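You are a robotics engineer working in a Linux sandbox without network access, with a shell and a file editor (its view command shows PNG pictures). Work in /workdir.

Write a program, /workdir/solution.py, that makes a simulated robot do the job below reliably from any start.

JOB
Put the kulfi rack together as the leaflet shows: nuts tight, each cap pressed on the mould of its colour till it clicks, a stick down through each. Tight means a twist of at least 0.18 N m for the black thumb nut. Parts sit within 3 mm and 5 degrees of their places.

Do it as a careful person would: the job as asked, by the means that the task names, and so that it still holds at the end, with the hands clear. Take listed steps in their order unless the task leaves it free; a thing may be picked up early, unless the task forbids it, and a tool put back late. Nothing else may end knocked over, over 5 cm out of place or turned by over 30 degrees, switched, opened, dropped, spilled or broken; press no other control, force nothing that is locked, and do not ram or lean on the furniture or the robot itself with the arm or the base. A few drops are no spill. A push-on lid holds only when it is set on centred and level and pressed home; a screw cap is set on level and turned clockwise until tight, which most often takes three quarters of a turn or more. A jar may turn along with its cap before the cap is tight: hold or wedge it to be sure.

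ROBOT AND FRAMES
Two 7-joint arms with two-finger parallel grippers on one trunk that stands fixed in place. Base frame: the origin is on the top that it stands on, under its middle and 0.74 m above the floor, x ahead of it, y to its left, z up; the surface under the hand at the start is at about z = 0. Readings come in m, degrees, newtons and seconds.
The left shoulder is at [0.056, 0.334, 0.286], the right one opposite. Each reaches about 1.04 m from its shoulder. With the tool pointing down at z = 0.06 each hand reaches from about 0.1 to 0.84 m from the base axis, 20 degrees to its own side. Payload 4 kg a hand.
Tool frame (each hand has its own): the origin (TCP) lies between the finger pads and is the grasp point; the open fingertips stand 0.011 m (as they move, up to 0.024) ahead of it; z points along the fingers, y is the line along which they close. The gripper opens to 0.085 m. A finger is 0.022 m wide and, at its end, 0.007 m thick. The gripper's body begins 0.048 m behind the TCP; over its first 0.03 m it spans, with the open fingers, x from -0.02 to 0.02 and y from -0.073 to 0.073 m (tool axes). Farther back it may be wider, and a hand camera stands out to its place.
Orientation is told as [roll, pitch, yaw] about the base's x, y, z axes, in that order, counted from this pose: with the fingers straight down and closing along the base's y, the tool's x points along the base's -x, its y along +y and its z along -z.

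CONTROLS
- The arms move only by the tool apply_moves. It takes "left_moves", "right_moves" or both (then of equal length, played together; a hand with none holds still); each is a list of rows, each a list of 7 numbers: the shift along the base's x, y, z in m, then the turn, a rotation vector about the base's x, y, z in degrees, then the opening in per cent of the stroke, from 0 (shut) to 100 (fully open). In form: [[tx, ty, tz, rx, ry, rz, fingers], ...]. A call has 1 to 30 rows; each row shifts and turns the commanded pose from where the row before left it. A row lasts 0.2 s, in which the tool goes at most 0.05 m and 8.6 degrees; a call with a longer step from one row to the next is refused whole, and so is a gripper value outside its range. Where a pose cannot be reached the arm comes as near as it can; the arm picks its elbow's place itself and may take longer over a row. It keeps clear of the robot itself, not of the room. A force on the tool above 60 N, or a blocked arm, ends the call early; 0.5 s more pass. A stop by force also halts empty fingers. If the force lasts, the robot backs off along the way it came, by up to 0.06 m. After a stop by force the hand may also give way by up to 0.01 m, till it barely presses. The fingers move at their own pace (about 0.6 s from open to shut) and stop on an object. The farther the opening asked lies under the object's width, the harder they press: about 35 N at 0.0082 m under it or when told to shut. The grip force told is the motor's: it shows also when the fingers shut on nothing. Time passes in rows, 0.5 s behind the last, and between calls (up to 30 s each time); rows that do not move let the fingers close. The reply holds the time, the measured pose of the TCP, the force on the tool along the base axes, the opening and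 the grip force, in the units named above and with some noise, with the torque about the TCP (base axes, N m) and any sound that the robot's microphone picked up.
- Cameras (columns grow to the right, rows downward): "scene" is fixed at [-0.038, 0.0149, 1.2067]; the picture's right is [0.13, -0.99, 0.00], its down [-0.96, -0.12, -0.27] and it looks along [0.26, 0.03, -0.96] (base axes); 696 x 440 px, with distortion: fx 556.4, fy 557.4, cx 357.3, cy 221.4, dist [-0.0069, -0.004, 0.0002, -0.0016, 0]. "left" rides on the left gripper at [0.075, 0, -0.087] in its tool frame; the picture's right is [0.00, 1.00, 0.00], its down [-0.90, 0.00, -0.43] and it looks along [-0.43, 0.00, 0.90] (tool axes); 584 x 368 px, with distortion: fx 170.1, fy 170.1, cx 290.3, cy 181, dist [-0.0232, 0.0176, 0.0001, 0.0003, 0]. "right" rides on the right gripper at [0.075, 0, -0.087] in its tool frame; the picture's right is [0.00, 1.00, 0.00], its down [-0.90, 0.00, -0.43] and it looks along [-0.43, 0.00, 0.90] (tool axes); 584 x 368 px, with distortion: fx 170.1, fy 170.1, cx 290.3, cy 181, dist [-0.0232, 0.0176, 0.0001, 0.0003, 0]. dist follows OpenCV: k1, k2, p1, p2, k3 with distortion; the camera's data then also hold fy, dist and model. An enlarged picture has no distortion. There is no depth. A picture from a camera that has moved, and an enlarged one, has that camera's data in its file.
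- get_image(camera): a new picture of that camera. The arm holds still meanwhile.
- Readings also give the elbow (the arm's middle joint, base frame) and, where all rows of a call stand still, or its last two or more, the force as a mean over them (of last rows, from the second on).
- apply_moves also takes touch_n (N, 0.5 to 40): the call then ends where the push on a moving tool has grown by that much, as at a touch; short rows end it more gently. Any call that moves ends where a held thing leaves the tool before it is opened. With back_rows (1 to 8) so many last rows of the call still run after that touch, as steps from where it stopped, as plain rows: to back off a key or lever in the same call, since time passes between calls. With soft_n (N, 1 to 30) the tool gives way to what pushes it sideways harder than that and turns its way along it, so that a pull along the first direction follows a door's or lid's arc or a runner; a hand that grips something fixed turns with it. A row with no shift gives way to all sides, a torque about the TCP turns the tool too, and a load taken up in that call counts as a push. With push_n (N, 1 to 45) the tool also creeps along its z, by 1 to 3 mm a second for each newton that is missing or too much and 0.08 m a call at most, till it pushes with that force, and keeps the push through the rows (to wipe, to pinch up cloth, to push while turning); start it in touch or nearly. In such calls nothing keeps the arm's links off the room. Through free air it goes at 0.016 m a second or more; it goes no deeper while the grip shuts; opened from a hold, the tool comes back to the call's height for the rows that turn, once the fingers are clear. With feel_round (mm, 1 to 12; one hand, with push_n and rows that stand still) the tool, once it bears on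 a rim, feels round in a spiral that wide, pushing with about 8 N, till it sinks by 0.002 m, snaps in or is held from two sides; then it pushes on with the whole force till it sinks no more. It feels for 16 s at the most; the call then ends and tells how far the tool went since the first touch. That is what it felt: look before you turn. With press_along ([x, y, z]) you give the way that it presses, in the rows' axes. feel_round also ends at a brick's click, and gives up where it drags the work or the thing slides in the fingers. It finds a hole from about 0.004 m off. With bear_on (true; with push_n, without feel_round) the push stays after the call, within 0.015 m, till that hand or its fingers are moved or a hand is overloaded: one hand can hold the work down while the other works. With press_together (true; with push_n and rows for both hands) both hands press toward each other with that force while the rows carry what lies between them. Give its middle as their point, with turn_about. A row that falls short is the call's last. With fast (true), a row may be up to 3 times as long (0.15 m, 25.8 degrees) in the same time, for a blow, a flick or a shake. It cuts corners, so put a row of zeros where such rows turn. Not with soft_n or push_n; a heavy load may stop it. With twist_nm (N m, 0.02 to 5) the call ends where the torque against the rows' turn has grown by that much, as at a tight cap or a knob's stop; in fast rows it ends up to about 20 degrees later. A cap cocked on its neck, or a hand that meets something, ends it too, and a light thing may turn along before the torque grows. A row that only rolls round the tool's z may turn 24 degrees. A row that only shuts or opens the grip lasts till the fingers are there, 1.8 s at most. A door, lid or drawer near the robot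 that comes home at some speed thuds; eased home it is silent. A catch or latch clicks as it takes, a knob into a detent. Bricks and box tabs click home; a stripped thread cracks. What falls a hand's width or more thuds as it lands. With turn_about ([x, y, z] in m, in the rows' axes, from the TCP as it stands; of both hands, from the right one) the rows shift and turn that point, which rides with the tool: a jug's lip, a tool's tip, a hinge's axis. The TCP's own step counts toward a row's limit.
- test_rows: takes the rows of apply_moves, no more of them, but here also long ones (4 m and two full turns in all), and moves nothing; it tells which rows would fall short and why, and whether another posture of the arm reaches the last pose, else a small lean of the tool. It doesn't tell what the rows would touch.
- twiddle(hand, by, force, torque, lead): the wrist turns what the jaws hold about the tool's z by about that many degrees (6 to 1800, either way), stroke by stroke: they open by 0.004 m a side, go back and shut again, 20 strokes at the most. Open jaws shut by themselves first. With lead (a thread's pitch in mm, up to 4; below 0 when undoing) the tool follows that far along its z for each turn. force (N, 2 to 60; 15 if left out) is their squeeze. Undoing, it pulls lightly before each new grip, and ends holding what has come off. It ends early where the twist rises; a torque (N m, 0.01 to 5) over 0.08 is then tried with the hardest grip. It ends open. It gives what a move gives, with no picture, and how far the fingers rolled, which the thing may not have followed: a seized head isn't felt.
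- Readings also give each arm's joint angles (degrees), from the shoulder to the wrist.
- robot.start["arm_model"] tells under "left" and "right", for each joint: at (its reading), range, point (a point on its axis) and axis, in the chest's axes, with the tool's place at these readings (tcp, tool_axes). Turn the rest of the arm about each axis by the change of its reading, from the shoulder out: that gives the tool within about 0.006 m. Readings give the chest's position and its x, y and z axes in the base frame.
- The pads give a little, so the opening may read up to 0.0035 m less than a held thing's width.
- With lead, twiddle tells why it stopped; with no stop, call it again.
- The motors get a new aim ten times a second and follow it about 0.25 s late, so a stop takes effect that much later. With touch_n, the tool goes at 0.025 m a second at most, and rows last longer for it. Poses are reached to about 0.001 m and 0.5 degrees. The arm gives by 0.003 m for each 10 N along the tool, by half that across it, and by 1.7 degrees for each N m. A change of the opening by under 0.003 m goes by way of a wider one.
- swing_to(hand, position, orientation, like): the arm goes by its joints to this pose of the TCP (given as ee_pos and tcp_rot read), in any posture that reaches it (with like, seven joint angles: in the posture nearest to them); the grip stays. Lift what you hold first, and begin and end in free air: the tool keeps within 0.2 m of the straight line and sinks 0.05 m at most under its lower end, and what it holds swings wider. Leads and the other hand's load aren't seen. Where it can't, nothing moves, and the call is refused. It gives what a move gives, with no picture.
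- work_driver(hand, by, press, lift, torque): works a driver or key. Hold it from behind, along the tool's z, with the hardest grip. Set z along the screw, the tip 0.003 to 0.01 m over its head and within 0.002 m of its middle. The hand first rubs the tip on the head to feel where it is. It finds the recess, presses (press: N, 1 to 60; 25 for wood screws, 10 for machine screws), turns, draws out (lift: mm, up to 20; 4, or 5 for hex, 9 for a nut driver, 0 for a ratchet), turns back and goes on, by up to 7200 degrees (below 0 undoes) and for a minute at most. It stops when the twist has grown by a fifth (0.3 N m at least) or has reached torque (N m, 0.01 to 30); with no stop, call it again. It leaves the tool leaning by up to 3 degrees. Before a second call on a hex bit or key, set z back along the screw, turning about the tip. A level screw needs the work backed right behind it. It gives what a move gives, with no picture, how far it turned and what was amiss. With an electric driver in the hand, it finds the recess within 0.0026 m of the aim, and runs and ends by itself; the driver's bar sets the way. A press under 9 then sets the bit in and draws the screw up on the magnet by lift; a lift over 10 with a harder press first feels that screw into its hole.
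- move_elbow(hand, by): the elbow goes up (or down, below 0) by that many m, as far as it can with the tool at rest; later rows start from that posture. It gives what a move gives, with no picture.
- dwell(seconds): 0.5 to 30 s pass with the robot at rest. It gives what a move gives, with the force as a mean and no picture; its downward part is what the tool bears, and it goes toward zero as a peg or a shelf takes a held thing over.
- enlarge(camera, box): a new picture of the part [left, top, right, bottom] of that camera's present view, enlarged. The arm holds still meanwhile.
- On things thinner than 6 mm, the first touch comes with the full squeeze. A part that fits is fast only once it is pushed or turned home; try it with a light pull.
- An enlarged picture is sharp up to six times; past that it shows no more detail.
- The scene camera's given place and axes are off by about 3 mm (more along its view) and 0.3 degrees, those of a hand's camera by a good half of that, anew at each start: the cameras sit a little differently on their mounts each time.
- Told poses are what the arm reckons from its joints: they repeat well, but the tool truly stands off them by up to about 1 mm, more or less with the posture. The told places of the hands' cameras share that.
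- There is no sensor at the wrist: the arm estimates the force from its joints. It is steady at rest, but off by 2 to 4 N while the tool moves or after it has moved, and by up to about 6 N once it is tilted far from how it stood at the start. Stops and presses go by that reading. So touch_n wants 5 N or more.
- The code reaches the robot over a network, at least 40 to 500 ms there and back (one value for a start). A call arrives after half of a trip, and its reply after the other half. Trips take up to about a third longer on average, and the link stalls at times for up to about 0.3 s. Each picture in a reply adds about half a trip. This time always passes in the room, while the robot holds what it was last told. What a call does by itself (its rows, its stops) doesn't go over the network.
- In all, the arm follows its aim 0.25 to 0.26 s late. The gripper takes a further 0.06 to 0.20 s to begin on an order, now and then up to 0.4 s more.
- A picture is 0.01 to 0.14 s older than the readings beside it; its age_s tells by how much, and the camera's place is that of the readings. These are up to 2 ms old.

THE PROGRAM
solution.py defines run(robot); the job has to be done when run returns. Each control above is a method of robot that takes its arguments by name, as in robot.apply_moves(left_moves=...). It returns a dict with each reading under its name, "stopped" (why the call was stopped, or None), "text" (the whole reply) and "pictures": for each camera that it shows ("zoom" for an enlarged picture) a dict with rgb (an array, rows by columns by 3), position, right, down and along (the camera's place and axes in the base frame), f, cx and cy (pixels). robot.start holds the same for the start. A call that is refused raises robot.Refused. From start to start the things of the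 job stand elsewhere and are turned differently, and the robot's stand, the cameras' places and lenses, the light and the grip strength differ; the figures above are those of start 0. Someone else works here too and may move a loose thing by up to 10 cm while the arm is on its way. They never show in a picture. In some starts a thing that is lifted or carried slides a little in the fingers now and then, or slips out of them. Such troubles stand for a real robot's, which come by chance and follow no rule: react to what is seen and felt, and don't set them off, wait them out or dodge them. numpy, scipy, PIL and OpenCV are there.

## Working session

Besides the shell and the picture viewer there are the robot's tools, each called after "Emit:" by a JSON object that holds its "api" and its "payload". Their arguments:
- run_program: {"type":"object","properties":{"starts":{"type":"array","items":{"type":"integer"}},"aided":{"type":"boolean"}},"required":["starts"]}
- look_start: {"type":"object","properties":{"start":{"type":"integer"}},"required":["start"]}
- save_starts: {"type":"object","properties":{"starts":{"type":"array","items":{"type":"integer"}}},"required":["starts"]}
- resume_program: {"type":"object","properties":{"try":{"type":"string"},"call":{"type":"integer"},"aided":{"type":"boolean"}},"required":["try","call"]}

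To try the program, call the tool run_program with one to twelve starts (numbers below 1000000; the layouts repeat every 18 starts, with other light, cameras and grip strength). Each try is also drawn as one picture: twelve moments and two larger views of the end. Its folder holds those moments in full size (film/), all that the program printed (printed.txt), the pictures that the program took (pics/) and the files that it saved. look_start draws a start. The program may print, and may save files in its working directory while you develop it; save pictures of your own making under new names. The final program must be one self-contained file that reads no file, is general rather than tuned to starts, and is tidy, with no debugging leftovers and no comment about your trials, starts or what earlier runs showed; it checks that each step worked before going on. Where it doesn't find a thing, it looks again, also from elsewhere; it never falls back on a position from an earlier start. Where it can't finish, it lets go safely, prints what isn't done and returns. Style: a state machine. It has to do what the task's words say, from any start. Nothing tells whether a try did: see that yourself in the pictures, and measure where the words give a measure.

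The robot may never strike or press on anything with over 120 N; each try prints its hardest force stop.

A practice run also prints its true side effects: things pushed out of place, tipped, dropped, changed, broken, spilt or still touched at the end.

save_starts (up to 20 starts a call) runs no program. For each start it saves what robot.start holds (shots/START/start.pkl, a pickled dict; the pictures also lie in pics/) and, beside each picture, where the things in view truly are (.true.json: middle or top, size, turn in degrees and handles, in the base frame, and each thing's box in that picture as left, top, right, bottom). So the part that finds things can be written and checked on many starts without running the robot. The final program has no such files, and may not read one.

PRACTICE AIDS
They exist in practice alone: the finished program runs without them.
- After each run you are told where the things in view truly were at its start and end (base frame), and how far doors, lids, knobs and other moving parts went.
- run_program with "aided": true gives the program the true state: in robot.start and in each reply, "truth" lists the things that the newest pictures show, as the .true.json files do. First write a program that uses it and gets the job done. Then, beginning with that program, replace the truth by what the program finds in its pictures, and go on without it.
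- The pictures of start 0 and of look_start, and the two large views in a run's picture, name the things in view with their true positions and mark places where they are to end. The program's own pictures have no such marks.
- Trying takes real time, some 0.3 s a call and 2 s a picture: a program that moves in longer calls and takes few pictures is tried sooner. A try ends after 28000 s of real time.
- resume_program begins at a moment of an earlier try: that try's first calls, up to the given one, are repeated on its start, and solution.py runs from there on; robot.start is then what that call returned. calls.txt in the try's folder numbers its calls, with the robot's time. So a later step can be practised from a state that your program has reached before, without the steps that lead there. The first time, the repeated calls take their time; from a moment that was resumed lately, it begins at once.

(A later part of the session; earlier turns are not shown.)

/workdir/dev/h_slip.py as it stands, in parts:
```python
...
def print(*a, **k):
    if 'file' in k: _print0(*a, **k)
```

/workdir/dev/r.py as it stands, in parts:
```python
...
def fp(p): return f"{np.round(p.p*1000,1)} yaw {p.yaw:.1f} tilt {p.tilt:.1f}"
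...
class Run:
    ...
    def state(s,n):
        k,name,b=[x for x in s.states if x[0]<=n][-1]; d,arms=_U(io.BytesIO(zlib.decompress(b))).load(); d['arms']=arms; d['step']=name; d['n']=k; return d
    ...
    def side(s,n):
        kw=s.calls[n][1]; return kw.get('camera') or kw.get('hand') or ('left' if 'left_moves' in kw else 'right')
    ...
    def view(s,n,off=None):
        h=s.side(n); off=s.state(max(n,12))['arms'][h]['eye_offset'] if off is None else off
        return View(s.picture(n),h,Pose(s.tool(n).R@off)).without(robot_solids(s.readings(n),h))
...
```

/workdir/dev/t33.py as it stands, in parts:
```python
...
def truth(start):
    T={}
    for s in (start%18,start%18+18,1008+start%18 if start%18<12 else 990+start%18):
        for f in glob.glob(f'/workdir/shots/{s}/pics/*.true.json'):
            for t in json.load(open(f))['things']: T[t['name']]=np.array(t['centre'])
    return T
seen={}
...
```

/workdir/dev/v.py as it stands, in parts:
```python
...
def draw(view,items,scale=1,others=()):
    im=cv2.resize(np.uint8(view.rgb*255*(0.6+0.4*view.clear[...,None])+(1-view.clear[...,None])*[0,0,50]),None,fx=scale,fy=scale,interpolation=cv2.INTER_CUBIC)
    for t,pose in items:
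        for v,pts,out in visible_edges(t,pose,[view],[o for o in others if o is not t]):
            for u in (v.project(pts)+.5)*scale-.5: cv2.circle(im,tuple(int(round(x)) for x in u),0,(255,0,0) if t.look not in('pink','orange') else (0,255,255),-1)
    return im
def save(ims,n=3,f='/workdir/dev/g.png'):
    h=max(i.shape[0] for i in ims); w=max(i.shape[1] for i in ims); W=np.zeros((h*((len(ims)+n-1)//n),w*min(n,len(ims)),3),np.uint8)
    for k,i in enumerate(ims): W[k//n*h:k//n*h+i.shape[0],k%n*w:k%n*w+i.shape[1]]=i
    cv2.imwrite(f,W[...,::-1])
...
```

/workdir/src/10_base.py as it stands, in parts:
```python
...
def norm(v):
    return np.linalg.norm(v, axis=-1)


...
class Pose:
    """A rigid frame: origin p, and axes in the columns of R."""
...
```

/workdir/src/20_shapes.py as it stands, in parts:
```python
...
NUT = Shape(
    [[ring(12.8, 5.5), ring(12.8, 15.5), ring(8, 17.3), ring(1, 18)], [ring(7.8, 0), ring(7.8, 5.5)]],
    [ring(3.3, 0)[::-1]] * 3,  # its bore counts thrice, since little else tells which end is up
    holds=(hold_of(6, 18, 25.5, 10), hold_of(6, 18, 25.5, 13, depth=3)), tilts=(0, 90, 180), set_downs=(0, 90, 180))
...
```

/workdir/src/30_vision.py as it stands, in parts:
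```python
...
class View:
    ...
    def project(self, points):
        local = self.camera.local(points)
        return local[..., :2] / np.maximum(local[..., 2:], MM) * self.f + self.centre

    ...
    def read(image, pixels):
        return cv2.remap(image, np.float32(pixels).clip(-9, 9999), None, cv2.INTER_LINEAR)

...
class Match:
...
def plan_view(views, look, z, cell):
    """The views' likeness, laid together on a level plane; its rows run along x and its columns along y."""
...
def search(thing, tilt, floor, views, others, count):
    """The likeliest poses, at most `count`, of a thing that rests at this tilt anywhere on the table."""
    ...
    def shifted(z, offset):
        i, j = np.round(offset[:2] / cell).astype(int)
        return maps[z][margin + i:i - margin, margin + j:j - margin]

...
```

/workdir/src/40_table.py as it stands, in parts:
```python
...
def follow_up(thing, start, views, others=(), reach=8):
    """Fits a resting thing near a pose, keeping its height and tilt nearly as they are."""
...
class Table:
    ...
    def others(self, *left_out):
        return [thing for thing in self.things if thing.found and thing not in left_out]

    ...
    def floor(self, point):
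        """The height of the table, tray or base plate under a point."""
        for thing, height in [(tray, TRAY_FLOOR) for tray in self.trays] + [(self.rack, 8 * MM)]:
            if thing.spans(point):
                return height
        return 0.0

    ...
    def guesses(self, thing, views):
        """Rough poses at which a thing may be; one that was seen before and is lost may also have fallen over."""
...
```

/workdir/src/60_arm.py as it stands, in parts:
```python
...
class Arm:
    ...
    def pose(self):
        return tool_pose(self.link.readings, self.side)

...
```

```bash
cd /workdir && cat src/55_plan.py src/60_arm.py; cat dev/devmain.py
```

```text
# ---------------------------------------------------------------------------------------- grasp planning

LEANS = sorted(range(-175, 181, 5), key=abs)
WIDEST_LEAN = 67  # of the hand from upright
SPARE = 4 * MM


def grip_on(hold, lean):
    """A part's pose in the tool frame, for a hand that leans so far from the part's axis."""
    R = hand_axes(0, lean)
    pad_corner = 5 * MM + 6 * MM * abs(R[0, 2]) + (hold.depth - 5 * MM) * abs(R[2, 2])
    height = hold.high - hold.bite + pad_corner if abs(lean) <= 60 else (hold.low + hold.high) / 2
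    return Pose(X * hold.aside + Z * height - R[:, 2] * (fingertip(hold.width) - hold.depth), R).inverse


def hand_poses(shape, pose, grip):
    """The tool poses that hold a part at a pose with the fingers closing level."""
    if not shape.period:
        pose = Pose(pose.p, turn(Z * heading(pose.axis)) @ turn(Y * pose.tilt))
    spins = (0, 180) if shape.period or abs(wrap(pose.tilt, 180)) > 15 else range(0, 360, 15)
    tools = [pose @ flat(0, 0, yaw=spin) @ grip.inverse for spin in spins]
    return [tool for tool in tools if 180 - tool.tilt < WIDEST_LEAN]


def hand_pose(shape, pose, grip, like):
    """The tool pose that holds a part at a pose and is turned least from another."""
    if shape.period:
        return min(hand_poses(shape, pose, grip), key=lambda tool: norm(offset(like, tool)[3:]), default=like)
    R = turn_onto(like.R @ grip.axis, pose.axis) @ like.R
    return Pose(pose.p - R @ grip.p, R)


def off_the_floor(tool, width, floor):
    """The tool pose, raised where the fingertips would touch the floor."""
    return tool.shifted(Z * max(0, floor + MM - tool(pads(width).corners)[:, 2].min()))


def turning_cost(a, b):
    return norm(offset(a, b)[3:]) / 200


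@dataclass
class Move:
    """A part's way to its seat or, where it has to be taken anew first, to a free spot on the table."""
    cost: float
    side: str
    part: Thing
    hold: Hold
    lean: float
    grip: Pose
    source: Pose
    pick: Pose
    place: Pose
    spot: Pose = None


class Planner:
    """Chooses the arm and the grasp for one part."""

    def __init__(self, table, part, shunned):
        self.table, self.part, self.shape, self.shunned = table, part, part.shape, shunned
        self.spaces = {(side, hold): Space(table, side, hold.width + OPEN_BY, [part], spare=SPARE)
                       for side in SIDES for hold in part.shape.holds}
        self.grasps, self.can_reach = cache(self.grasps), cache(self.can_reach)

    def move_to(self, goal):
        """The move to the goal, else to a spot from where there is one; else a fallen part is taken into the open."""
        now = self.part.pose
        best = self.best_move(now, goal, seating=True)
        # A nut is worth taking anew where that makes it much easier to turn.
        limit = np.inf if not best else best.cost - 2 if self.shape is NUT else 0
        for spot in self.free_spots if limit > 2 else ():
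            if best and spot.tilt > (best.spot or goal).tilt + 10:
                break
            move = self.best_move(now, spot, seating=False)
            onward = move and self.best_move(spot, goal, seating=True)
            if onward and onward.cost < limit:
                return move
            if move and not best and (spot.tilt < now.tilt - 30 or now.tilt > 20 and self.can_right(spot)):
                best = move
        return best

    def redirect(self, move, goal):
        """The move of a part that is held already: to the goal if there is one and it can be, else to a free spot."""
        space = self.spaces[move.side, move.hold]
        for end in [goal] * bool(goal and not move.spot) + self.free_spots:
            places = self.ranked(space, hand_poses(self.shape, end, move.grip), end is goal and self.shape is NUT)
            for _, place in sorted(places, key=lambda place: place[0] + turning_cost(move.place, place[1]))[:3]:
                option = replace(move, place=place, spot=None if end is goal else end)
                if self.can_carry(option, self.part.pose @ move.grip.inverse):
                    return option
        return None

    @cached_property
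    def free_spots(self):
        """Poses in which the part can stand, or else lie, between the arms and far from everything."""
        shape = self.shape
        grid = np.array(list(product(np.arange(0.14, 0.5, 0.02), np.arange(-0.5, 0.5, 0.02))))
        spans = np.array([norm(grid - shoulder(side)[:2]) for side in SIDES])
        things = KDTree(next(iter(self.spaces.values())).points[:, :2])
        room = things.query(grid)[0]
        free = (room > 0.04) & (spans.min(axis=0) > 0.28) & [not self.table.covered(np.r_[spot, 0]) for spot in grid]
        merits = free * (1 + room.clip(0, 0.06 + shape.radius) - 0.2 * spans.max(axis=0).clip(0.5))
        spots = []
        while len(spots) < 8 and merits.max() > 0:
            spots.append(grid[merits.argmax()])
            merits[norm(grid - spots[-1]) < 0.1] = 0
        poses = [shape.resting(x, y, 0, yaw, tilt) for tilt, (x, y) in product(shape.set_downs, spots)
                 for yaw in range(0, 360 if tilt % 180 else shape.period or 1, 45)]
        return [pose for pose in poses if things.query(pose(shape.skin)[:, :2])[0].min() > 0.015]

    def can_right(self, pose):
        """Whether a part that lies so can be put down more upright."""
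        return any(self.best_move(pose, spot, seating=False) for spot in self.free_spots if spot.tilt < pose.tilt - 30)

    def best_move(self, source, goal, seating):
        screwing = seating and self.shape is NUT
        sources = [source]
        if self.shape is STICK and source.tilt > 30:
            sources.append(source @ Pose(2 * STICK.middle, turn(Y * 180)))  # its ends are alike
        best = None
        for lean, (side, hold), source in product(LEANS, self.spaces, sources):
            # A hand that leans with its camera on top sees little of a large part.
            extra = 1.5 * self.shape.holds.index(hold) + max(0, lean) * self.shape.radius
            least = extra + (abs(abs(lean) - source.tilt) + abs(abs(lean) - goal.tilt)) / 10
            if seating and not self.seats_well(hold, lean) or best and least > best.cost:
                continue
            space, picks = self.spaces[side, hold], self.grasps(side, hold, lean, source, False)
            moves = [Move(extra + a + b + turning_cost(pick, place), side, self.part, hold, lean, grip_on(hold, lean),
                          source, pick, place, None if seating else goal)
                     for a, pick in picks for b, place in self.grasps(side, hold, lean, goal, screwing)]
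            for move in sorted(moves, key=lambda move: move.cost)[:2 if best else 4]:
                better = not best or move.cost < best.cost
                if better and self.can_reach(space, move.pick) and self.can_carry(move, move.pick):
                    best = move
        return best

    def seats_well(self, hold, lean):
        """Whether a hand that holds the part so has the seat in view, and can turn a nut on it."""
        if self.shape is NUT:
            return hold is NUT.holds[0] and -25 <= lean <= 20
        return (-55 if self.shape is STICK else -WIDEST_LEAN) <= lean <= 20

    def grasps(self, side, hold, lean, pose, screwing):
        tools = hand_poses(self.shape, pose, grip_on(hold, lean)) if hold.leans[0] <= abs(lean) <= hold.leans[1] else []
        return self.ranked(self.spaces[side, hold],
                           [off_the_floor(tool, hold.width, self.table.floor(tool.p)) for tool in tools], screwing)

    def ranked(self, space, tools, screwing):
        """The tool poses that the arm can take, each with its cost."""
        costs = []
        for tool in tools:
            cost = space.cost(tool, screwing)
            if cost < np.inf:
                cost += sum(0.4 + 2 * (rows_needed(tool, bad) < 3) for side, bad in self.shunned if side == space.side)
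                costs.append((cost, tool))
        return costs

    def can_reach(self, space, pick):
        return space.route(rest_pose(space.side), space.above(pick)) is not None

    def can_carry(self, move, start):
        laden = Space(self.table, move.side, move.hold.width, [self.part], (self.shape, move.grip), SPARE)
        return laden.route(laden.above(start), laden.above(move.place)) is not None


# ---------------------------------------------------------------------------------------------- the arms

class Setback(Exception):
    """A step has not worked out; the job goes on from a safe state."""


TROUBLES = (Setback, ValueError, LookupError, cv2.error)  # a picture that shows too little can make a calculation fail


class Link:
    """Calls the robot, and keeps its newest readings and what it has heard."""

    def __init__(self, robot):
        self.robot = robot
        self.readings = dict(robot.start)
        self.heard = ""

    def call(self, name, **arguments):
        try:
            reply = getattr(self.robot, name)(**arguments)
        except self.robot.Refused as refusal:
            raise Setback(f"{name} was refused: {refusal}") from refusal
        self.readings.update(reply)
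        self.heard += str(reply.get("heard") or "")
        return reply


class Arm:
    def __init__(self, link, side):
        self.link, self.side = link, side
        self.lens = link.robot.start["pictures"][side]
        self.eye_offset = np.zeros(3)  # where the camera truly is, from its told place, on the tool's axes
        self.eye_support = 0
        self.opening = STROKE

    def reading(self, name):
        return np.array(self.link.readings[f"{self.side}_{name}"])

    @property
    def pose(self):
        return tool_pose(self.link.readings, self.side)

    @property
    def elbow_offset(self):
        """How far the elbow is from its highest place, which the ways are planned for."""
        return norm(self.reading("elbow") - arm_links(self.side, self.pose)[1])

    @property
    def tangled(self):
        return self.elbow_offset > 0.2 or abs(self.reading("joint angles")[2]) > 100

    @property
    def holding(self):
        return self.reading("gripper_force") > 4 and self.reading("width") > self.opening + 1.5 * MM

    # Rows go from the measured pose, so what the arm falls short of its aim is made up for in the next move.

    def row(self, step=(0,) * 6):
        return [*map(float, step), float(100 * self.opening / STROKE)]

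    def rows_along(self, legs, step=0.046):
        """Rows through each leg's poses, with a rest between legs so that no corner is cut."""
        rows, at = [], self.pose
        for leg in legs:
            for pose in leg:
                count = int(0.97 * rows_needed(at, pose, step)) + 1
                rows += [self.row(offset(at, pose) / count)] * count
                at = pose
            rows.append(self.row())
        return rows[:-1]

    def rows_screwing(self, angle, step=23.5):
        """Rows that turn the hand clockwise round a nut: an upright hand only rolls, a leaning one swings."""
        tool = self.pose
        if tool.tilt < 177.5:
            angles = np.linspace(0, angle, int(abs(angle) / min(step, 8)) + 2)
            return self.rows_along([[screwed(tool, part) for part in angles[1:]]])
        count = int(abs(angle) / step) + 1
        return [self.row(np.r_[0, 0, 0, tool.axis * angle / count])] * count

    def rows_opening(self, opening):
        self.opening = np.clip(opening, 0, STROKE)
        return [self.row()]

    def play(self, rows, **guards):
        """Plays the rows and tells whether one of the guards ended them."""
        for first in range(0, len(rows), 30):
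            stopped = self.link.call("apply_moves", **{f"{self.side}_moves": rows[first:first + 30]}, **guards)["stopped"]
            if stopped and not (guards and "asked" in stopped or "feel_round" in guards):
                raise Setback(f"the {self.side} arm was stopped: {stopped}")
            if stopped:
                return True
        return False

    def set_fingers(self, opening):
        self.play(self.rows_opening(opening))

    def follow(self, legs):
        """Goes along a way, raising the elbow whenever the turns have swung it aside, and checks that it arrives."""
        rows = self.rows_along(legs)
        for first in range(0, len(rows), 16):
            self.play(rows[first:first + 16])
            if self.elbow_offset > 0.14 and self.pose.p[2] > TRAVEL_HEIGHT:
                self.link.call("move_elbow", hand=self.side, by=0.3)
        if legs and rows_needed(self.pose, legs[-1][-1]) > 0.4:
            raise Setback(f"the {self.side} arm fell short")

    def go(self, pose):
        self.follow([[pose]])

    def approach(self, pose):
        """Goes to a pose among the things, slowly enough to stop at a touch."""
        if all(self.play(self.rows_along([[pose]], 10 * MM), touch_n=12) for _ in range(2)):
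            raise Setback(f"the {self.side} hand has met something")

    def settle(self, pose, tolerance):
        """Goes to a pose and corrects until it is there, sideways, within the tolerance."""
        self.go(pose)
        for _ in range(6):
            error = offset(self.pose, pose)
            if norm(error[:2]) < tolerance and abs(error[2]) < 2 * tolerance and norm(error[3:]) < 0.7 * tolerance / MM:
                return
            self.play([self.row(0.6 * error)])
        if norm(self.pose.p - pose.p) > 2.5 * MM:
            raise Setback(f"the {self.side} arm did not settle")

    def lower(self, height, step):
        """Goes straight down to a height or until it touches; tells how far above that height it ends."""
        self.play(self.rows_along([[self.pose.at_height(height)]], step), touch_n=7)
        return self.pose.p[2] - height

    def sink(self, height, allowed):
        """Tells whether it gets down to within so much of a height; a touch is believed only where it gets no farther."""
        before, left = np.inf, self.lower(height, 4 * MM)
        while allowed < left < before - MM:
            before, left = left, self.lower(height, 1.5 * MM)
        return left < allowed

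    def withdraw(self):
        """Draws back from under the shelf, then goes to its resting place by the joints, ending with the elbow up."""
        start, rest = self.pose, rest_pose(self.side)
        self.play(self.rows_along([[start.at_height(max(start.p[2], 0.2))], [tucked_pose(self.side, start)]]))
        angles = Rotation.from_matrix(rest.R @ hand_axes(0).T).as_euler("xyz", degrees=True)
        self.link.call("swing_to", hand=self.side, position=rest.p.tolist(), orientation=angles.tolist(),
                       like=joint_angles(self.side, rest).tolist())

    def picture_of(self, points):
        """An enlarged picture that takes in these points, given in the tool frame, as far as the camera can."""
        local = EYE.local(points)
        pixels = local[:, :2] / np.maximum(local[:, 2:], 0.02) * self.lens["f"] + (self.lens["cx"], self.lens["cy"])
        pixels = pixels.clip((70, 0), np.subtract(self.lens["rgb"].shape[1::-1], (70, 30)))
        middle, half = (pixels.max(axis=0) + pixels.min(axis=0)) / 2, np.maximum(np.ptp(pixels, axis=0) / 2, 31)
        box = np.r_[middle - half, middle + half].clip(0, self.lens["rgb"].shape[1::-1] * 2)
        return self.link.call("enlarge", camera=self.side, box=box.tolist())["pictures"]["zoom"]

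    def view(self, points=None):
        """A view of these points and a little round them, or of all that lies under the hand."""
        tool = self.pose
        if points is None:
            points = tool([(0.22, -0.29, 0.27), (-0.24, 0.29, 0.27), (0.22, 0.29, 0.27)])
        points = tool.local(points)
        picture = self.picture_of(np.vstack([points + (8 * MM, 8 * MM, 0), points - (8 * MM, 8 * MM, 0)]))
        view = View(picture, self.side, Pose(tool.R @ self.eye_offset))
        return view.without(robot_solids(self.link.readings, self.side))

    def true_camera(self):
        """Finds where the camera sits from the look of the open finger pads, unless they have shown well before."""
        if self.eye_support < FOUND:
            shape = pads(float(self.reading("width")))
            views = [View(self.picture_of(np.vstack(pad)), self.side, self.pose.inverse) for pad in shape.solids]
            match = fit(Thing(shape, "dark"), Pose(), views, (6, 6, 6), (0, 0, 0))
            if match.support > max(self.eye_support, FAINT):
                self.eye_offset, self.eye_support = -match.pose.p, match.support


# ======================================================================================= DEV WRAPPER
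import pickle, time, traceback, base64, zlib, io
np.set_printoptions(precision=1, suppress=True, linewidth=200)
NM = {v: k for k, v in list(globals().items()) if isinstance(v, Shape)}
_LOG = None
def log(*a):
    global _LOG
    if _LOG is None: _LOG = open('log.txt', 'w')
    print(*a, file=_LOG, flush=True)
_print = print
def fp(p): return f"{np.round(p.p*1000,1)} yaw {p.yaw:.1f} tilt {p.tilt:.1f}"
class _P(pickle.Pickler):
    def persistent_id(s, o):
        if isinstance(o, Shape): return NM[o]
        if isinstance(o, type) and globals().get(o.__name__) is o: return o.__name__
class _U(pickle.Unpickler):
    def persistent_load(s, n): return globals()[n]
def dump_state(job):
    f = io.BytesIO(); d = {k: v for k, v in job.__dict__.items() if k not in ('link', 'arms')}
    _P(f).dump((d, {s: {k: v for k, v in a.__dict__.items() if k not in ('link', 'lens')} for s, a in job.arms.items()})); return zlib.compress(f.getvalue())
def load_state(job, b):
    d, arms = _U(io.BytesIO(zlib.decompress(b))).load(); job.__dict__.update(d)
    for s in arms: job.arms[s].__dict__.update(arms[s])
class Rec:
    def __init__(s, robot):
        s.r = robot; s.start = robot.start; s.Refused = robot.Refused; s.n = 0; s.f = open('rec.pkl', 'wb'); s.truth = None; s.t = 0
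        s.put('start', {}, robot.start)
    def put(s, name, kw, r):
        r = dict(r); r['pictures'] = {c: {k: v for k, v in p.items() if k != 'rgb'} for c, p in r.get('pictures', {}).items()}
        pickle.dump((s.n, name, kw, r), s.f); s.f.flush()
    def __getattr__(s, name):
        def f(**kw):
            s.n += 1
            try: r = getattr(s.r, name)(**kw)
            except s.Refused as e:
                s.put(name, kw, {'refused': str(e)}); raise
            s.put(name, kw, r); s.t = r.get('t', s.t)
            if r.get('truth'): s.truth = r['truth']
            g = {k: v for k, v in kw.items() if not k.endswith('_moves')}
            if name not in ('enlarge', 'get_image') and (r.get('stopped') or r.get('heard') or g):
                h = kw.get('hand') or ('left' if 'left_moves' in kw else 'right')
                log(f"    #{s.n} {name} {g if name=='apply_moves' else ''} -> {fp(tool_pose(r,h))} F {r[h+'_contact_force']} w {r[h+'_width']} g {r[h+'_gripper_force']} q3 {r[h+'_joint angles'][2]} heard {r.get('heard')} stop {(r.get('stopped') or '')[:150]}")
            return r
        return f
REC = None
def vs_truth(thing, pose):
    if not (REC and REC.truth): return ''
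    T = REC.truth['things'] if isinstance(REC.truth, dict) else REC.truth
    m = pose(thing.shape.middle); t = min(T, key=lambda t: norm(m - t['centre']))
    return f"| {t['name']} err {np.round((m - t['centre'])*1000,1)} tilt {t.get('tilt')}" if norm(m - t['centre']) < .03 else '| no truth near'
def _wrap(cls, name, after):
    old = getattr(cls, name)
    def f(self, *a, **k):
        t0 = time.process_time(); r = old(self, *a, **k); after(self, r, time.process_time() - t0, *a, **k); return r
    setattr(cls, name, f)
_fit = fit; _quiet = [0]
def fit(thing, start, views, shift, swing, others=(), frame=None):
    m = _fit(thing, start, views, shift, swing, others, frame)
    if not _quiet[0]: log(f"      #{REC.n if REC else 0} fit {NM.get(thing.shape,'pads')} {thing.look} {shift} s {m.support:.2f} n {m.shown} d {np.round((m.pose(thing.shape.middle)-start(thing.shape.middle))*1000,1)} {fp(m.pose)} {vs_truth(thing, m.pose)}")
    return m
_review = Table.review
def review(self, views, *a, **k):
    before = {t: (t.found, t.pose) for t in self.things}; _quiet[0] += 1; t0 = time.process_time()
    try: r = _review(self, views, *a, **k)
    finally: _quiet[0] -= 1
    for t in self.things:
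        if before[t] != (t.found, t.pose) or not t.found:
            _quiet[0] += 1; s = follow_up(t, t.pose, views, self.others(t)).support if t.found else 0; _quiet[0] -= 1
            log('    review', NM[t.shape], t.look, f"{fp(t.pose)} s {s:.2f}" if t.found else 'MISSING')
    log(f'    review took {time.process_time()-t0:.1f}')
    return r
Table.review = review
_examine = Table.examine
def examine(self, part, lead, views):
    _quiet[0] += 1; t0 = time.process_time()
    try: r = _examine(self, part, lead, views)
    finally: _quiet[0] -= 1
    log(f'    #{REC.n} examine {len(views)}v lead {np.round(lead*1e3)} {time.process_time()-t0:.0f}s', f'mid {np.round(part.middle*1e3)} tilt {part.pose.tilt:.0f} {vs_truth(part, part.pose)}' if r else 'NOTHING')
    return r
Table.examine = examine
_wrap(Planner, 'move_to', lambda s, m, dt, *a: log(f"    plan {dt:.1f}s", m and f"{m.side} cost {m.cost:.1f} w {m.hold.width} pick {fp(m.pick)} place {fp(m.place)} spot {m.spot and fp(m.spot)}"))
def _step(name):
    old = getattr(Job, name)
    def f(self):
        log(f"[{REC.t:.0f}s #{REC.n}] {name.upper()} {self.seat.name if self.seat else ''}")
        pickle.dump((REC.n, 'STATE', name, dump_state(self)), REC.f)
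        if HOOK:
            r = HOOK(self, name)
            if r: return r
        try: return old(self)
        except Setback as e:
            log('  !! SETBACK', e, {s: a.reading('joint angles').tolist() for s, a in self.arms.items()}); _print(f'[{REC.t:.0f}s #{REC.n}]', end=' '); raise
    setattr(Job, name, f)
for _s in Step:
    if _s is not Step.DONE: _step(_s.name.lower())
HOOK = None; RESUME = None
def run(robot):
    global REC
    REC = Rec(robot)
    try:
        if RESUME:
            REC.start = dict(REC.start, pictures={s: dict(f=170.1, cx=290.3, cy=181., rgb=np.zeros((368, 584, 3))) for s in SIDES})
            job = Job(REC); load_state(job, base64.b64decode(RESUME[1])); job.prepare = lambda: Step[RESUME[0].upper()]
        else: job = Job(REC)
        job.run()
    except Exception:
        log(traceback.format_exc()); _print(traceback.format_exc()[-900:])
    _print('t', REC.t, 'calls', REC.n, 'cpu', round(time.process_time()))
```

```bash
cd /workdir && cat dev/t40.py; echo ------; cat dev/t33.py; echo -----; cat dev/r.py; echo ----; cat dev/v.py; cat dev/ed.py; ls; ls -d tries/* | tail -30; nproc
```

```text
exec(open('/workdir/dev/r.py').read())
R=Run('037_start65'); t=Thing(NUT,'black'); p=Pose((.031,-.402,0)); ims=[]
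for n in [n for n in R.pic if 163<n<=188 or 206<n<=210]:
    v=R.view(n); u=v.project(p.p)
    if v.side=='right' and 0<u[0]<v.rgb.shape[1] and 0<u[1]<v.rgb.shape[0]:
        print(n,u.round(),follow_up(t,p,[v]).support); ims.append(cv2.circle(draw(v,[]),tuple(map(int,u)),20,(255,0,0)))
save(ims,3)
------
# coloured-part finding on recorded first surveys: t33.py part(0/1) variant...
exec(open('/workdir/dev/r.py').read())
cv2.setNumThreads(1)
VAR={'old':dict(HUES),
 'new':{"pink": (-5, 32, 0.08, 0.36), "orange": (62, 26, 0.12, 0.6), "green": (162, 42, 0.1, 0.38), "blue": (232, 30, 0.25, 0.58), "bamboo": HUES['bamboo']}}
def truth(start):
    T={}
    for s in (start%18,start%18+18,1008+start%18 if start%18<12 else 990+start%18):
        for f in glob.glob(f'/workdir/shots/{s}/pics/*.true.json'):
            for t in json.load(open(f))['things']: T[t['name']]=np.array(t['centre'])
    return T
seen={}
for d in sorted(glob.glob('/workdir/runs/*')):
    b=os.path.basename(d)
    if b>='028' and os.path.exists(d+'/rec.pkl'): seen[int(b.split('start')[1])]=b
for start,b in sorted(seen.items())[int(sys.argv[1])::2]:
    try:
        R=Run(b); k=[x[0] for x in R.states if x[1]=='choose'][0]; k0=[x[0] for x in R.states if x[1]=='survey'][0]; R.state(k)
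    except Exception as e: print(b,'skip',repr(e)[:50]); continue
    ns=[n for n in R.pic if k0<n<=k and np.ptp(np.reshape(R.calls[n][1]['box'],(2,2))[:,0])>300]
    T=truth(start); out=[]
    for var in sys.argv[2:]:
        HUES.update(VAR[var]); V=[R.view(n,R.state(k)['arms'][R.side(n)]['eye_offset']) for n in ns]
        tb=Table(); old=R.state(k)['table']
        for g,h in zip(tb.groups[:3],old.groups[:3]):
            for t,u in zip(g,h): t.pose,t.found=u.pose,True
        for g in tb.groups[3:7]: tb.locate(g,V)
        s=''
        for t in sum(tb.groups[3:7],[]):
            name=t.look+(' mould cap' if t.shape is CAP else ' kulfi mould')
            if not t.found: s+=' MISS'; continue
            e=norm(t.middle-T[name])*1e3 if name in T else 0
            s+=f' {follow_up(t,t.pose,V,tb.others(t)).support*100:.0f}'+(f'(E{e:.0f})' if e>5 else '')
        out.append(s)
    print(start,len(ns),' |'.join(out),flush=True)
-----
# helpers for recorded runs
exec(open('/workdir/dev/v.py').read())
import io,zlib,json,os,base64
NM={v:k for k,v in list(globals().items()) if isinstance(v,Shape)}
def fp(p): return f"{np.round(p.p*1000,1)} yaw {p.yaw:.1f} tilt {p.tilt:.1f}"
class _U(pickle.Unpickler):
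    def persistent_load(s,n): return globals()[n]
class Run:
    def __init__(s,d):
        s.d=glob.glob(f'/workdir/runs/*{d}')[-1]; s.calls={}; s.states=[]; f=open(s.d+'/rec.pkl','rb'); s.pic={}
        pics=sorted(glob.glob(s.d+'/pics/*_zoom.png'),key=lambda p:int(os.path.basename(p).split('_')[0]))
        while True:
            try: n,name,kw,r=pickle.load(f)
            except Exception: break
            if name=='STATE': s.states.append((n,kw,r)); continue
            s.calls[n]=(name,kw,r)
            if name=='enlarge' and 'refused' not in r and len(s.pic)<len(pics): s.pic[n]=pics[len(s.pic)]
    def readings(s,n):
        while 'left_ee_pos' not in s.calls[n][2]: n-=1
        return s.calls[n][2]
    def state(s,n):
        k,name,b=[x for x in s.states if x[0]<=n][-1]; d,arms=_U(io.BytesIO(zlib.decompress(b))).load(); d['arms']=arms; d['step']=name; d['n']=k; return d
    def picture(s,n): return dict(s.calls[n][2]['pictures']['zoom'],rgb=cv2.imread(s.pic[n])[...,::-1])
    def side(s,n):
        kw=s.calls[n][1]; return kw.get('camera') or kw.get('hand') or ('left' if 'left_moves' in kw else 'right')
    def tool(s,n): return tool_pose(s.readings(n),s.side(n))
    def view(s,n,off=None):
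        h=s.side(n); off=s.state(max(n,12))['arms'][h]['eye_offset'] if off is None else off
        return View(s.picture(n),h,Pose(s.tool(n).R@off)).without(robot_solids(s.readings(n),h))
    def truth(s,n):
        T=s.calls[n][2].get('truth') or []; return T['things'] if isinstance(T,dict) else T
    def show(s,a,b):
        for n in range(a,b+1):
            name,kw,r=s.calls[n]; h=s.side(n)
            if name=='enlarge': print(n,'enlarge'); continue
            if 'refused' in r: print(n,name,r); continue
            rows=np.array(kw.get(h+'_moves',[[0]*7]))
            print(n,h[0],len(rows),(rows[:,:3].sum(0)*1e3).round(1),rows[:,3:6].sum(0).round(),round(rows[-1,6]),'->',fp(tool_pose(r,h)),np.round(r[h+'_joint angles']).astype(int),'F',r[h+'_contact_force'],r[h+'_width'],[l[:260] for l in r['text'].split('\n') if not l.startswith(('left','right','chest','t:'))] or '')
----
import glob,pickle,time,sys
for f in sorted(glob.glob('/workdir/src/*.py')): exec(compile(open(f).read(),f,'exec'))
np.set_printoptions(precision=4,suppress=True,linewidth=200)
def load(f,off=None,cover=True):
    p=pickle.load(open(f,'rb')); st=p['state']
    cam=min(SIDES,key=lambda s:norm(tool_pose(st,s)(EYE.p)-p['position']))
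    if p['position'][2]>.8: cam='scene'
    corr=Pose() if cam=='scene' or off is None else Pose(tool_pose(st,cam).R@off[cam])
    v=View(p,cam,corr).without(robot_solids(st,cam) if cover else ()); v.p=p; v.cam=cam; return v
def draw(view,items,scale=1,others=()):
    im=cv2.resize(np.uint8(view.rgb*255*(0.6+0.4*view.clear[...,None])+(1-view.clear[...,None])*[0,0,50]),None,fx=scale,fy=scale,interpolation=cv2.INTER_CUBIC)
    for t,pose in items:
        for v,pts,out in visible_edges(t,pose,[view],[o for o in others if o is not t]):
            for u in (v.project(pts)+.5)*scale-.5: cv2.circle(im,tuple(int(round(x)) for x in u),0,(255,0,0) if t.look not in('pink','orange') else (0,255,255),-1)
    return im
def save(ims,n=3,f='/workdir/dev/g.png'):
    h=max(i.shape[0] for i in ims); w=max(i.shape[1] for i in ims); W=np.zeros((h*((len(ims)+n-1)//n),w*min(n,len(ims)),3),np.uint8)
    for k,i in enumerate(ims): W[k//n*h:k//n*h+i.shape[0],k%n*w:k%n*w+i.shape[1]]=i
    cv2.imwrite(f,W[...,::-1])
def offsets(d):
    off={}
    for h in SIDES:
        ps=[pickle.load(open(f'/workdir/runs/{d}/f_{h}100_{s}.pkl','rb')) for s in(-1,1)]
        off[h]=-fit(Thing(pads(ps[0]['state'][h+'_width']),'dark'),Pose(),[View(p,h,tool_pose(p['state'],h).inverse) for p in ps],(6,6,6),(0,0,0)).pose.p
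    return off
def ortho(v,frame,z,hx,hy,res=.5,tick=20):
    xs=np.arange(-hx,hx,res); ys=np.arange(hy,-hy,-res); G=np.stack([*np.meshgrid(xs,ys),np.full((len(ys),len(xs)),z)],-1)*MM
    im=np.uint8(v.read(v.rgb,v.project(frame(G)))**.8*255).copy()
    for x in range(-hx//tick*tick,hx,tick):
        cv2.putText(im,str(x),(int((x+hx)/res),10),0,.33,(255,255,0))
        for y in range(-hy//tick*tick,hy,tick): cv2.drawMarker(im,(int((x+hx)/res),int((hy-y)/res)),(255,0,0),cv2.MARKER_CROSS,5)
    for y in range(-hy//tick*tick,hy,tick): cv2.putText(im,str(y),(0,int((hy-y)/res)),0,.33,(255,255,0))
    return im
def sub(f,a,b,n=1):
    f='/workdir/'+(f if '/' in f else [p for p in __import__('glob').glob('src/'+f+'*',root_dir='/workdir')][0])
    s=open(f).read(); assert s.count(a)>=1,(f,a); assert n==0 or s.count(a)==n,(f,a,s.count(a)); open(f,'w').write(s.replace(a,b))
def between(f,a,b,new):
    f='/workdir/'+(f if '/' in f else [p for p in __import__('glob').glob('src/'+f+'*',root_dir='/workdir')][0])
    s=open(f).read(); i=s.index(a); j=s.index(b,i+1) if b else len(s); open(f,'w').write(s[:i]+new+s[j:])
__pycache__
dev
pics
runs
shots
solution.py
src
start0
2ls: cannot access 'tries/*': No such file or directory
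```

```bash
cd /workdir && cat > dev/t41.py <<'E'
# nut finding in one recorded first survey, with the plan map drawn
exec(open('/workdir/dev/r.py').read())
R=Run(sys.argv[1]); k=[x[0] for x in R.states if x[1]=='choose'][0]; k0=[x[0] for x in R.states if x[1]=='survey'][0]
ns=[n for n in R.pic if k0<n<=k and np.ptp(np.reshape(R.calls[n][1]['box'],(2,2))[:,0])>300]
st=R.state(k); tb=st['table']; V=[R.view(n,st['arms'][R.side(n)]['eye_offset']) for n in ns]
for t in tb.groups[-1]: print(t.found, t.pose and fp(t.pose), t.leads); t.found=False; t.pose=None
t=tb.groups[-1][0]
for p in search(t,0,0,V,tb.others(),20): print(fp(p), round(follow_up(t,p.shifted(Z*tb.floor(p.p)),V,tb.others()).support,2))
p=Pose((.031,-.402,0)); print('true',follow_up(t,p,V,tb.others()))
ims=[]
for n,v in zip(ns,V):
    u=v.project(p.p)
    if 0<u[0]<v.rgb.shape[1] and 0<u[1]<v.rgb.shape[0]:
        print(n,u.round(),follow_up(t,p,[v]).support); ims.append(cv2.circle(draw(v,[]),tuple(map(int,u)),20,(255,0,0)))
m=plan_view(V,'black',.012,.002); m=np.nan_to_num((m-np.nanmin(m))/(np.nanmax(m)-np.nanmin(m)))
ims.append(np.uint8(np.dstack([m]*3)*255))
save(ims,2)
E
python dev/t41.py 037_start65
```

```text
True [ 304.1 -367.5    4. ] yaw -0.0 tilt 0.0 []
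False None [array([ 0.3041, -0.3675,  0.013 ]), array([ 0.2149, -0.7882,  0.009 ])]
[  48. -400.    0.] yaw -0.0 tilt 0.0 0.25
[ 306. -362.    0.] yaw -0.0 tilt 0.0 0.48
[ 236. -750.    0.] yaw -0.0 tilt 0.0 0.26
[ 210. -784.    0.] yaw -0.0 tilt 0.0 0.36
[ 398. -750.    0.] yaw -0.0 tilt 0.0 0.11
[ 380. -748.    0.] yaw -0.0 tilt 0.0 0.15
[ 320. -748.    0.] yaw -0.0 tilt 0.0 0.15
[ 348. -748.    0.] yaw -0.0 tilt 0.0 0.11
[-48. -54.   0.] yaw -0.0 tilt 0.0 0.12
[ 294. -748.    0.] yaw -0.0 tilt 0.0 0.12
[ 264. -750.    0.] yaw -0.0 tilt 0.0 0.14
[622. 448.   0.] yaw -0.0 tilt 0.0 0.18
[-2. 12.  0.] yaw -0.0 tilt 0.0 0.18
[  0. -16.   0.] yaw -0.0 tilt 0.0 0.18
[ 618. -712.    0.] yaw -0.0 tilt 0.0 0.19
[328.  52.   0.] yaw -0.0 tilt 0.0 0.22
[222. 480.   0.] yaw -0.0 tilt 0.0 0.11
[156. 310.   0.] yaw -0.0 tilt 0.0 0.28
[150. 158.   0.] yaw -0.0 tilt 0.0 0.12
[150. 202.   0.] yaw -0.0 tilt 0.0 0.18
true Match(pose=<__main__.Pose object at 0x7fd805efabd0>, support=np.float64(0.6227627076427192), shown=145)
22 [21. 49.] 0.5867384168523465
24 [ 87. 232.] 0.5929092425109714
26 [124. 346.] 0.0
```

View /workdir/dev/g.png

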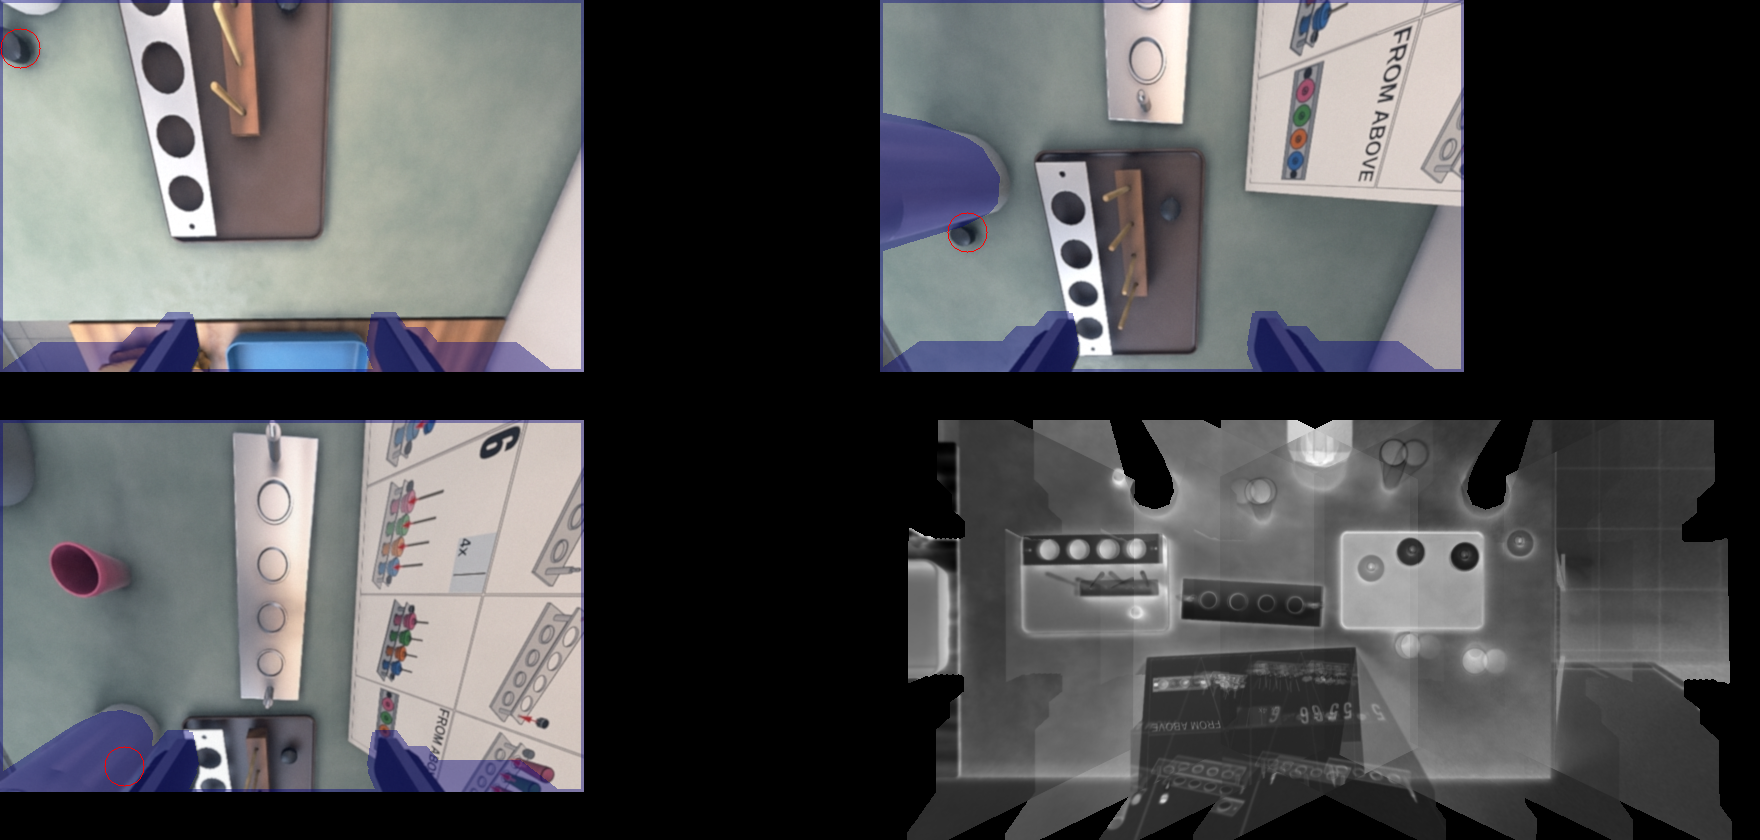

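```bash
cd /workdir && cat > dev/t42.py <<'E'
# nut finding on recorded first surveys: t42.py part(0/1) reach...
exec(open('/workdir/dev/t33.py').read().split("for start,b in sorted")[0])
_fu=follow_up
for start,b in sorted(seen.items())[int(sys.argv[1])::2]:
    try:
        R=Run(b); k=[x[0] for x in R.states if x[1]=='choose'][0]; k0=[x[0] for x in R.states if x[1]=='survey'][0]; R.state(k)
    except Exception as e: print(b,'skip',repr(e)[:50]); continue
    ns=[n for n in R.pic if k0<n<=k and np.ptp(np.reshape(R.calls[n][1]['box'],(2,2))[:,0])>300]
    T=[v for n,v in truth(start).items() if 'nut' in n]; out=[]
    V=[R.view(n,R.state(k)['arms'][R.side(n)]['eye_offset']) for n in ns]
    tb=R.state(k)['table']
    for t in tb.groups[-1]: t.found=False; t.pose=None
    G=list(tb.guesses(t,V))
    for reach in map(int,sys.argv[2:]):
        ms=[follow_up(t,p,V,tb.others(),reach) for p in G]
        good=[max([m.support for m in ms if norm(m.pose(NUT.middle)-c)<.005],default=0) for c in T]
        bad=max([m.support for m in ms if all(norm(m.pose(NUT.middle)-c)>.02 for c in T)],default=0)
        out.append(' '.join(f'{g*100:3.0f}' for g in good)+f'  bad {bad*100:3.0f}')
    print(start,start%18,' | '.join(out),flush=True)
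E
(OMP_NUM_THREADS=1 python dev/t42.py 0 8 18 > /tmp/a0.txt 2>&1 &  OMP_NUM_THREADS=1 python dev/t42.py 1 8 18 > /tmp/a1.txt 2>&1; wait); cat /tmp/a0.txt /tmp/a1.txt | sort -n
```

```text
0 0  75  bad  76 |  75  bad  77
1 1  77  bad  69 |  77  bad  70
4 4  78  bad  68 |  78  bad  68
5 5  73  bad  72 |  72  bad  71
6 6  55  bad  61 |  55  bad  61
9 9  58  bad  79 |  59  bad  79
11 11   0  bad  50 |  68  bad  50
12 12  78  bad  75 |  78  bad  75
15 15  68  bad  71 |  68  bad  72
16 16  77  bad  72 |  77  bad  72
17 17  69  bad  79 |  69  bad  80
18 0  72  bad  77 |  72  bad  78
19 1  83  bad  76 |  83  bad  76
20 2  82  bad  62 |  82  bad  62
21 3  82  bad  76 |  82  bad  76
22 4  78  bad  68 |  79  bad  68
23 5  69  bad  71 |  69  bad  71
24 6  59  bad  65 |  59  bad  65
25 7  74  bad  71 |  74  bad  71
26 8  65  bad  81 |  64  bad  81
28 10  79  bad  70 |  79  bad  70
29 11  69  bad  52 |  69  bad  52
30 12  77  bad  77 |  77  bad  77
31 13  80  bad  80 |  80  bad  80
032_start27 skip IndexError('list index out of range')
32 14  76  bad  77 |  76  bad  77
33 15  73  bad  78 |  73  bad  78
034_start36 skip IndexError('list index out of range')
034_start37 skip IndexError('list index out of range')
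034_start38 skip IndexError('list index out of range')
034_start41 skip IndexError('list index out of range')
034_start43 skip IndexError('list index out of range')
034_start46 skip IndexError('list index out of range')
34 16  80  bad  76 |  80  bad  76
35 17  56  bad  74 |  56  bad  74
038_start51 skip IndexError('list index out of range')
039_start59 skip IndexError('list index out of range')
39 3  80  bad  76 |  81  bad  77
40 4  79  bad  71 |  80  bad  71
42 6  57  bad  67 |  58  bad  67
44 8  57  bad  77 |  57  bad  77
45 9  60  bad  80 |  60  bad  80
47 11   0  bad  47 |  66  bad  48
48 12  79  bad  76 |  79  bad  76
49 13  81  bad  80 |  82  bad  80
50 14  80  bad  80 |  80  bad  81
52 16  81  bad  76 |  81  bad  76
53 17  61  bad  71 |  60  bad  72
54 0  72  bad  80 |  72  bad  80
55 1  80  bad  74 |  80  bad  74
56 2   0  bad  49 |  73  bad  50
57 3  66  bad  66 |  67  bad  67
58 4  80  bad  69 |  80  bad  68
60 6  56  bad  66 |  56  bad  66
61 7  75  bad  75 |  76  bad  74
62 8  57  bad  77 |  57  bad  78
63 9  58  bad  78 |  58  bad  79
64 10  80  bad  65 |  80  bad  65
65 11   0  bad  48 |  62  bad  48
66 12  83  bad  81 |  83  bad  81
67 13  81  bad  82 |  81  bad  82
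68 14  80  bad  81 |  80  bad  81
69 15  69  bad  75 |  68  bad  75
70 16  80  bad  66 |  81  bad  67
71 17  67  bad  78 |  67  bad  77
```

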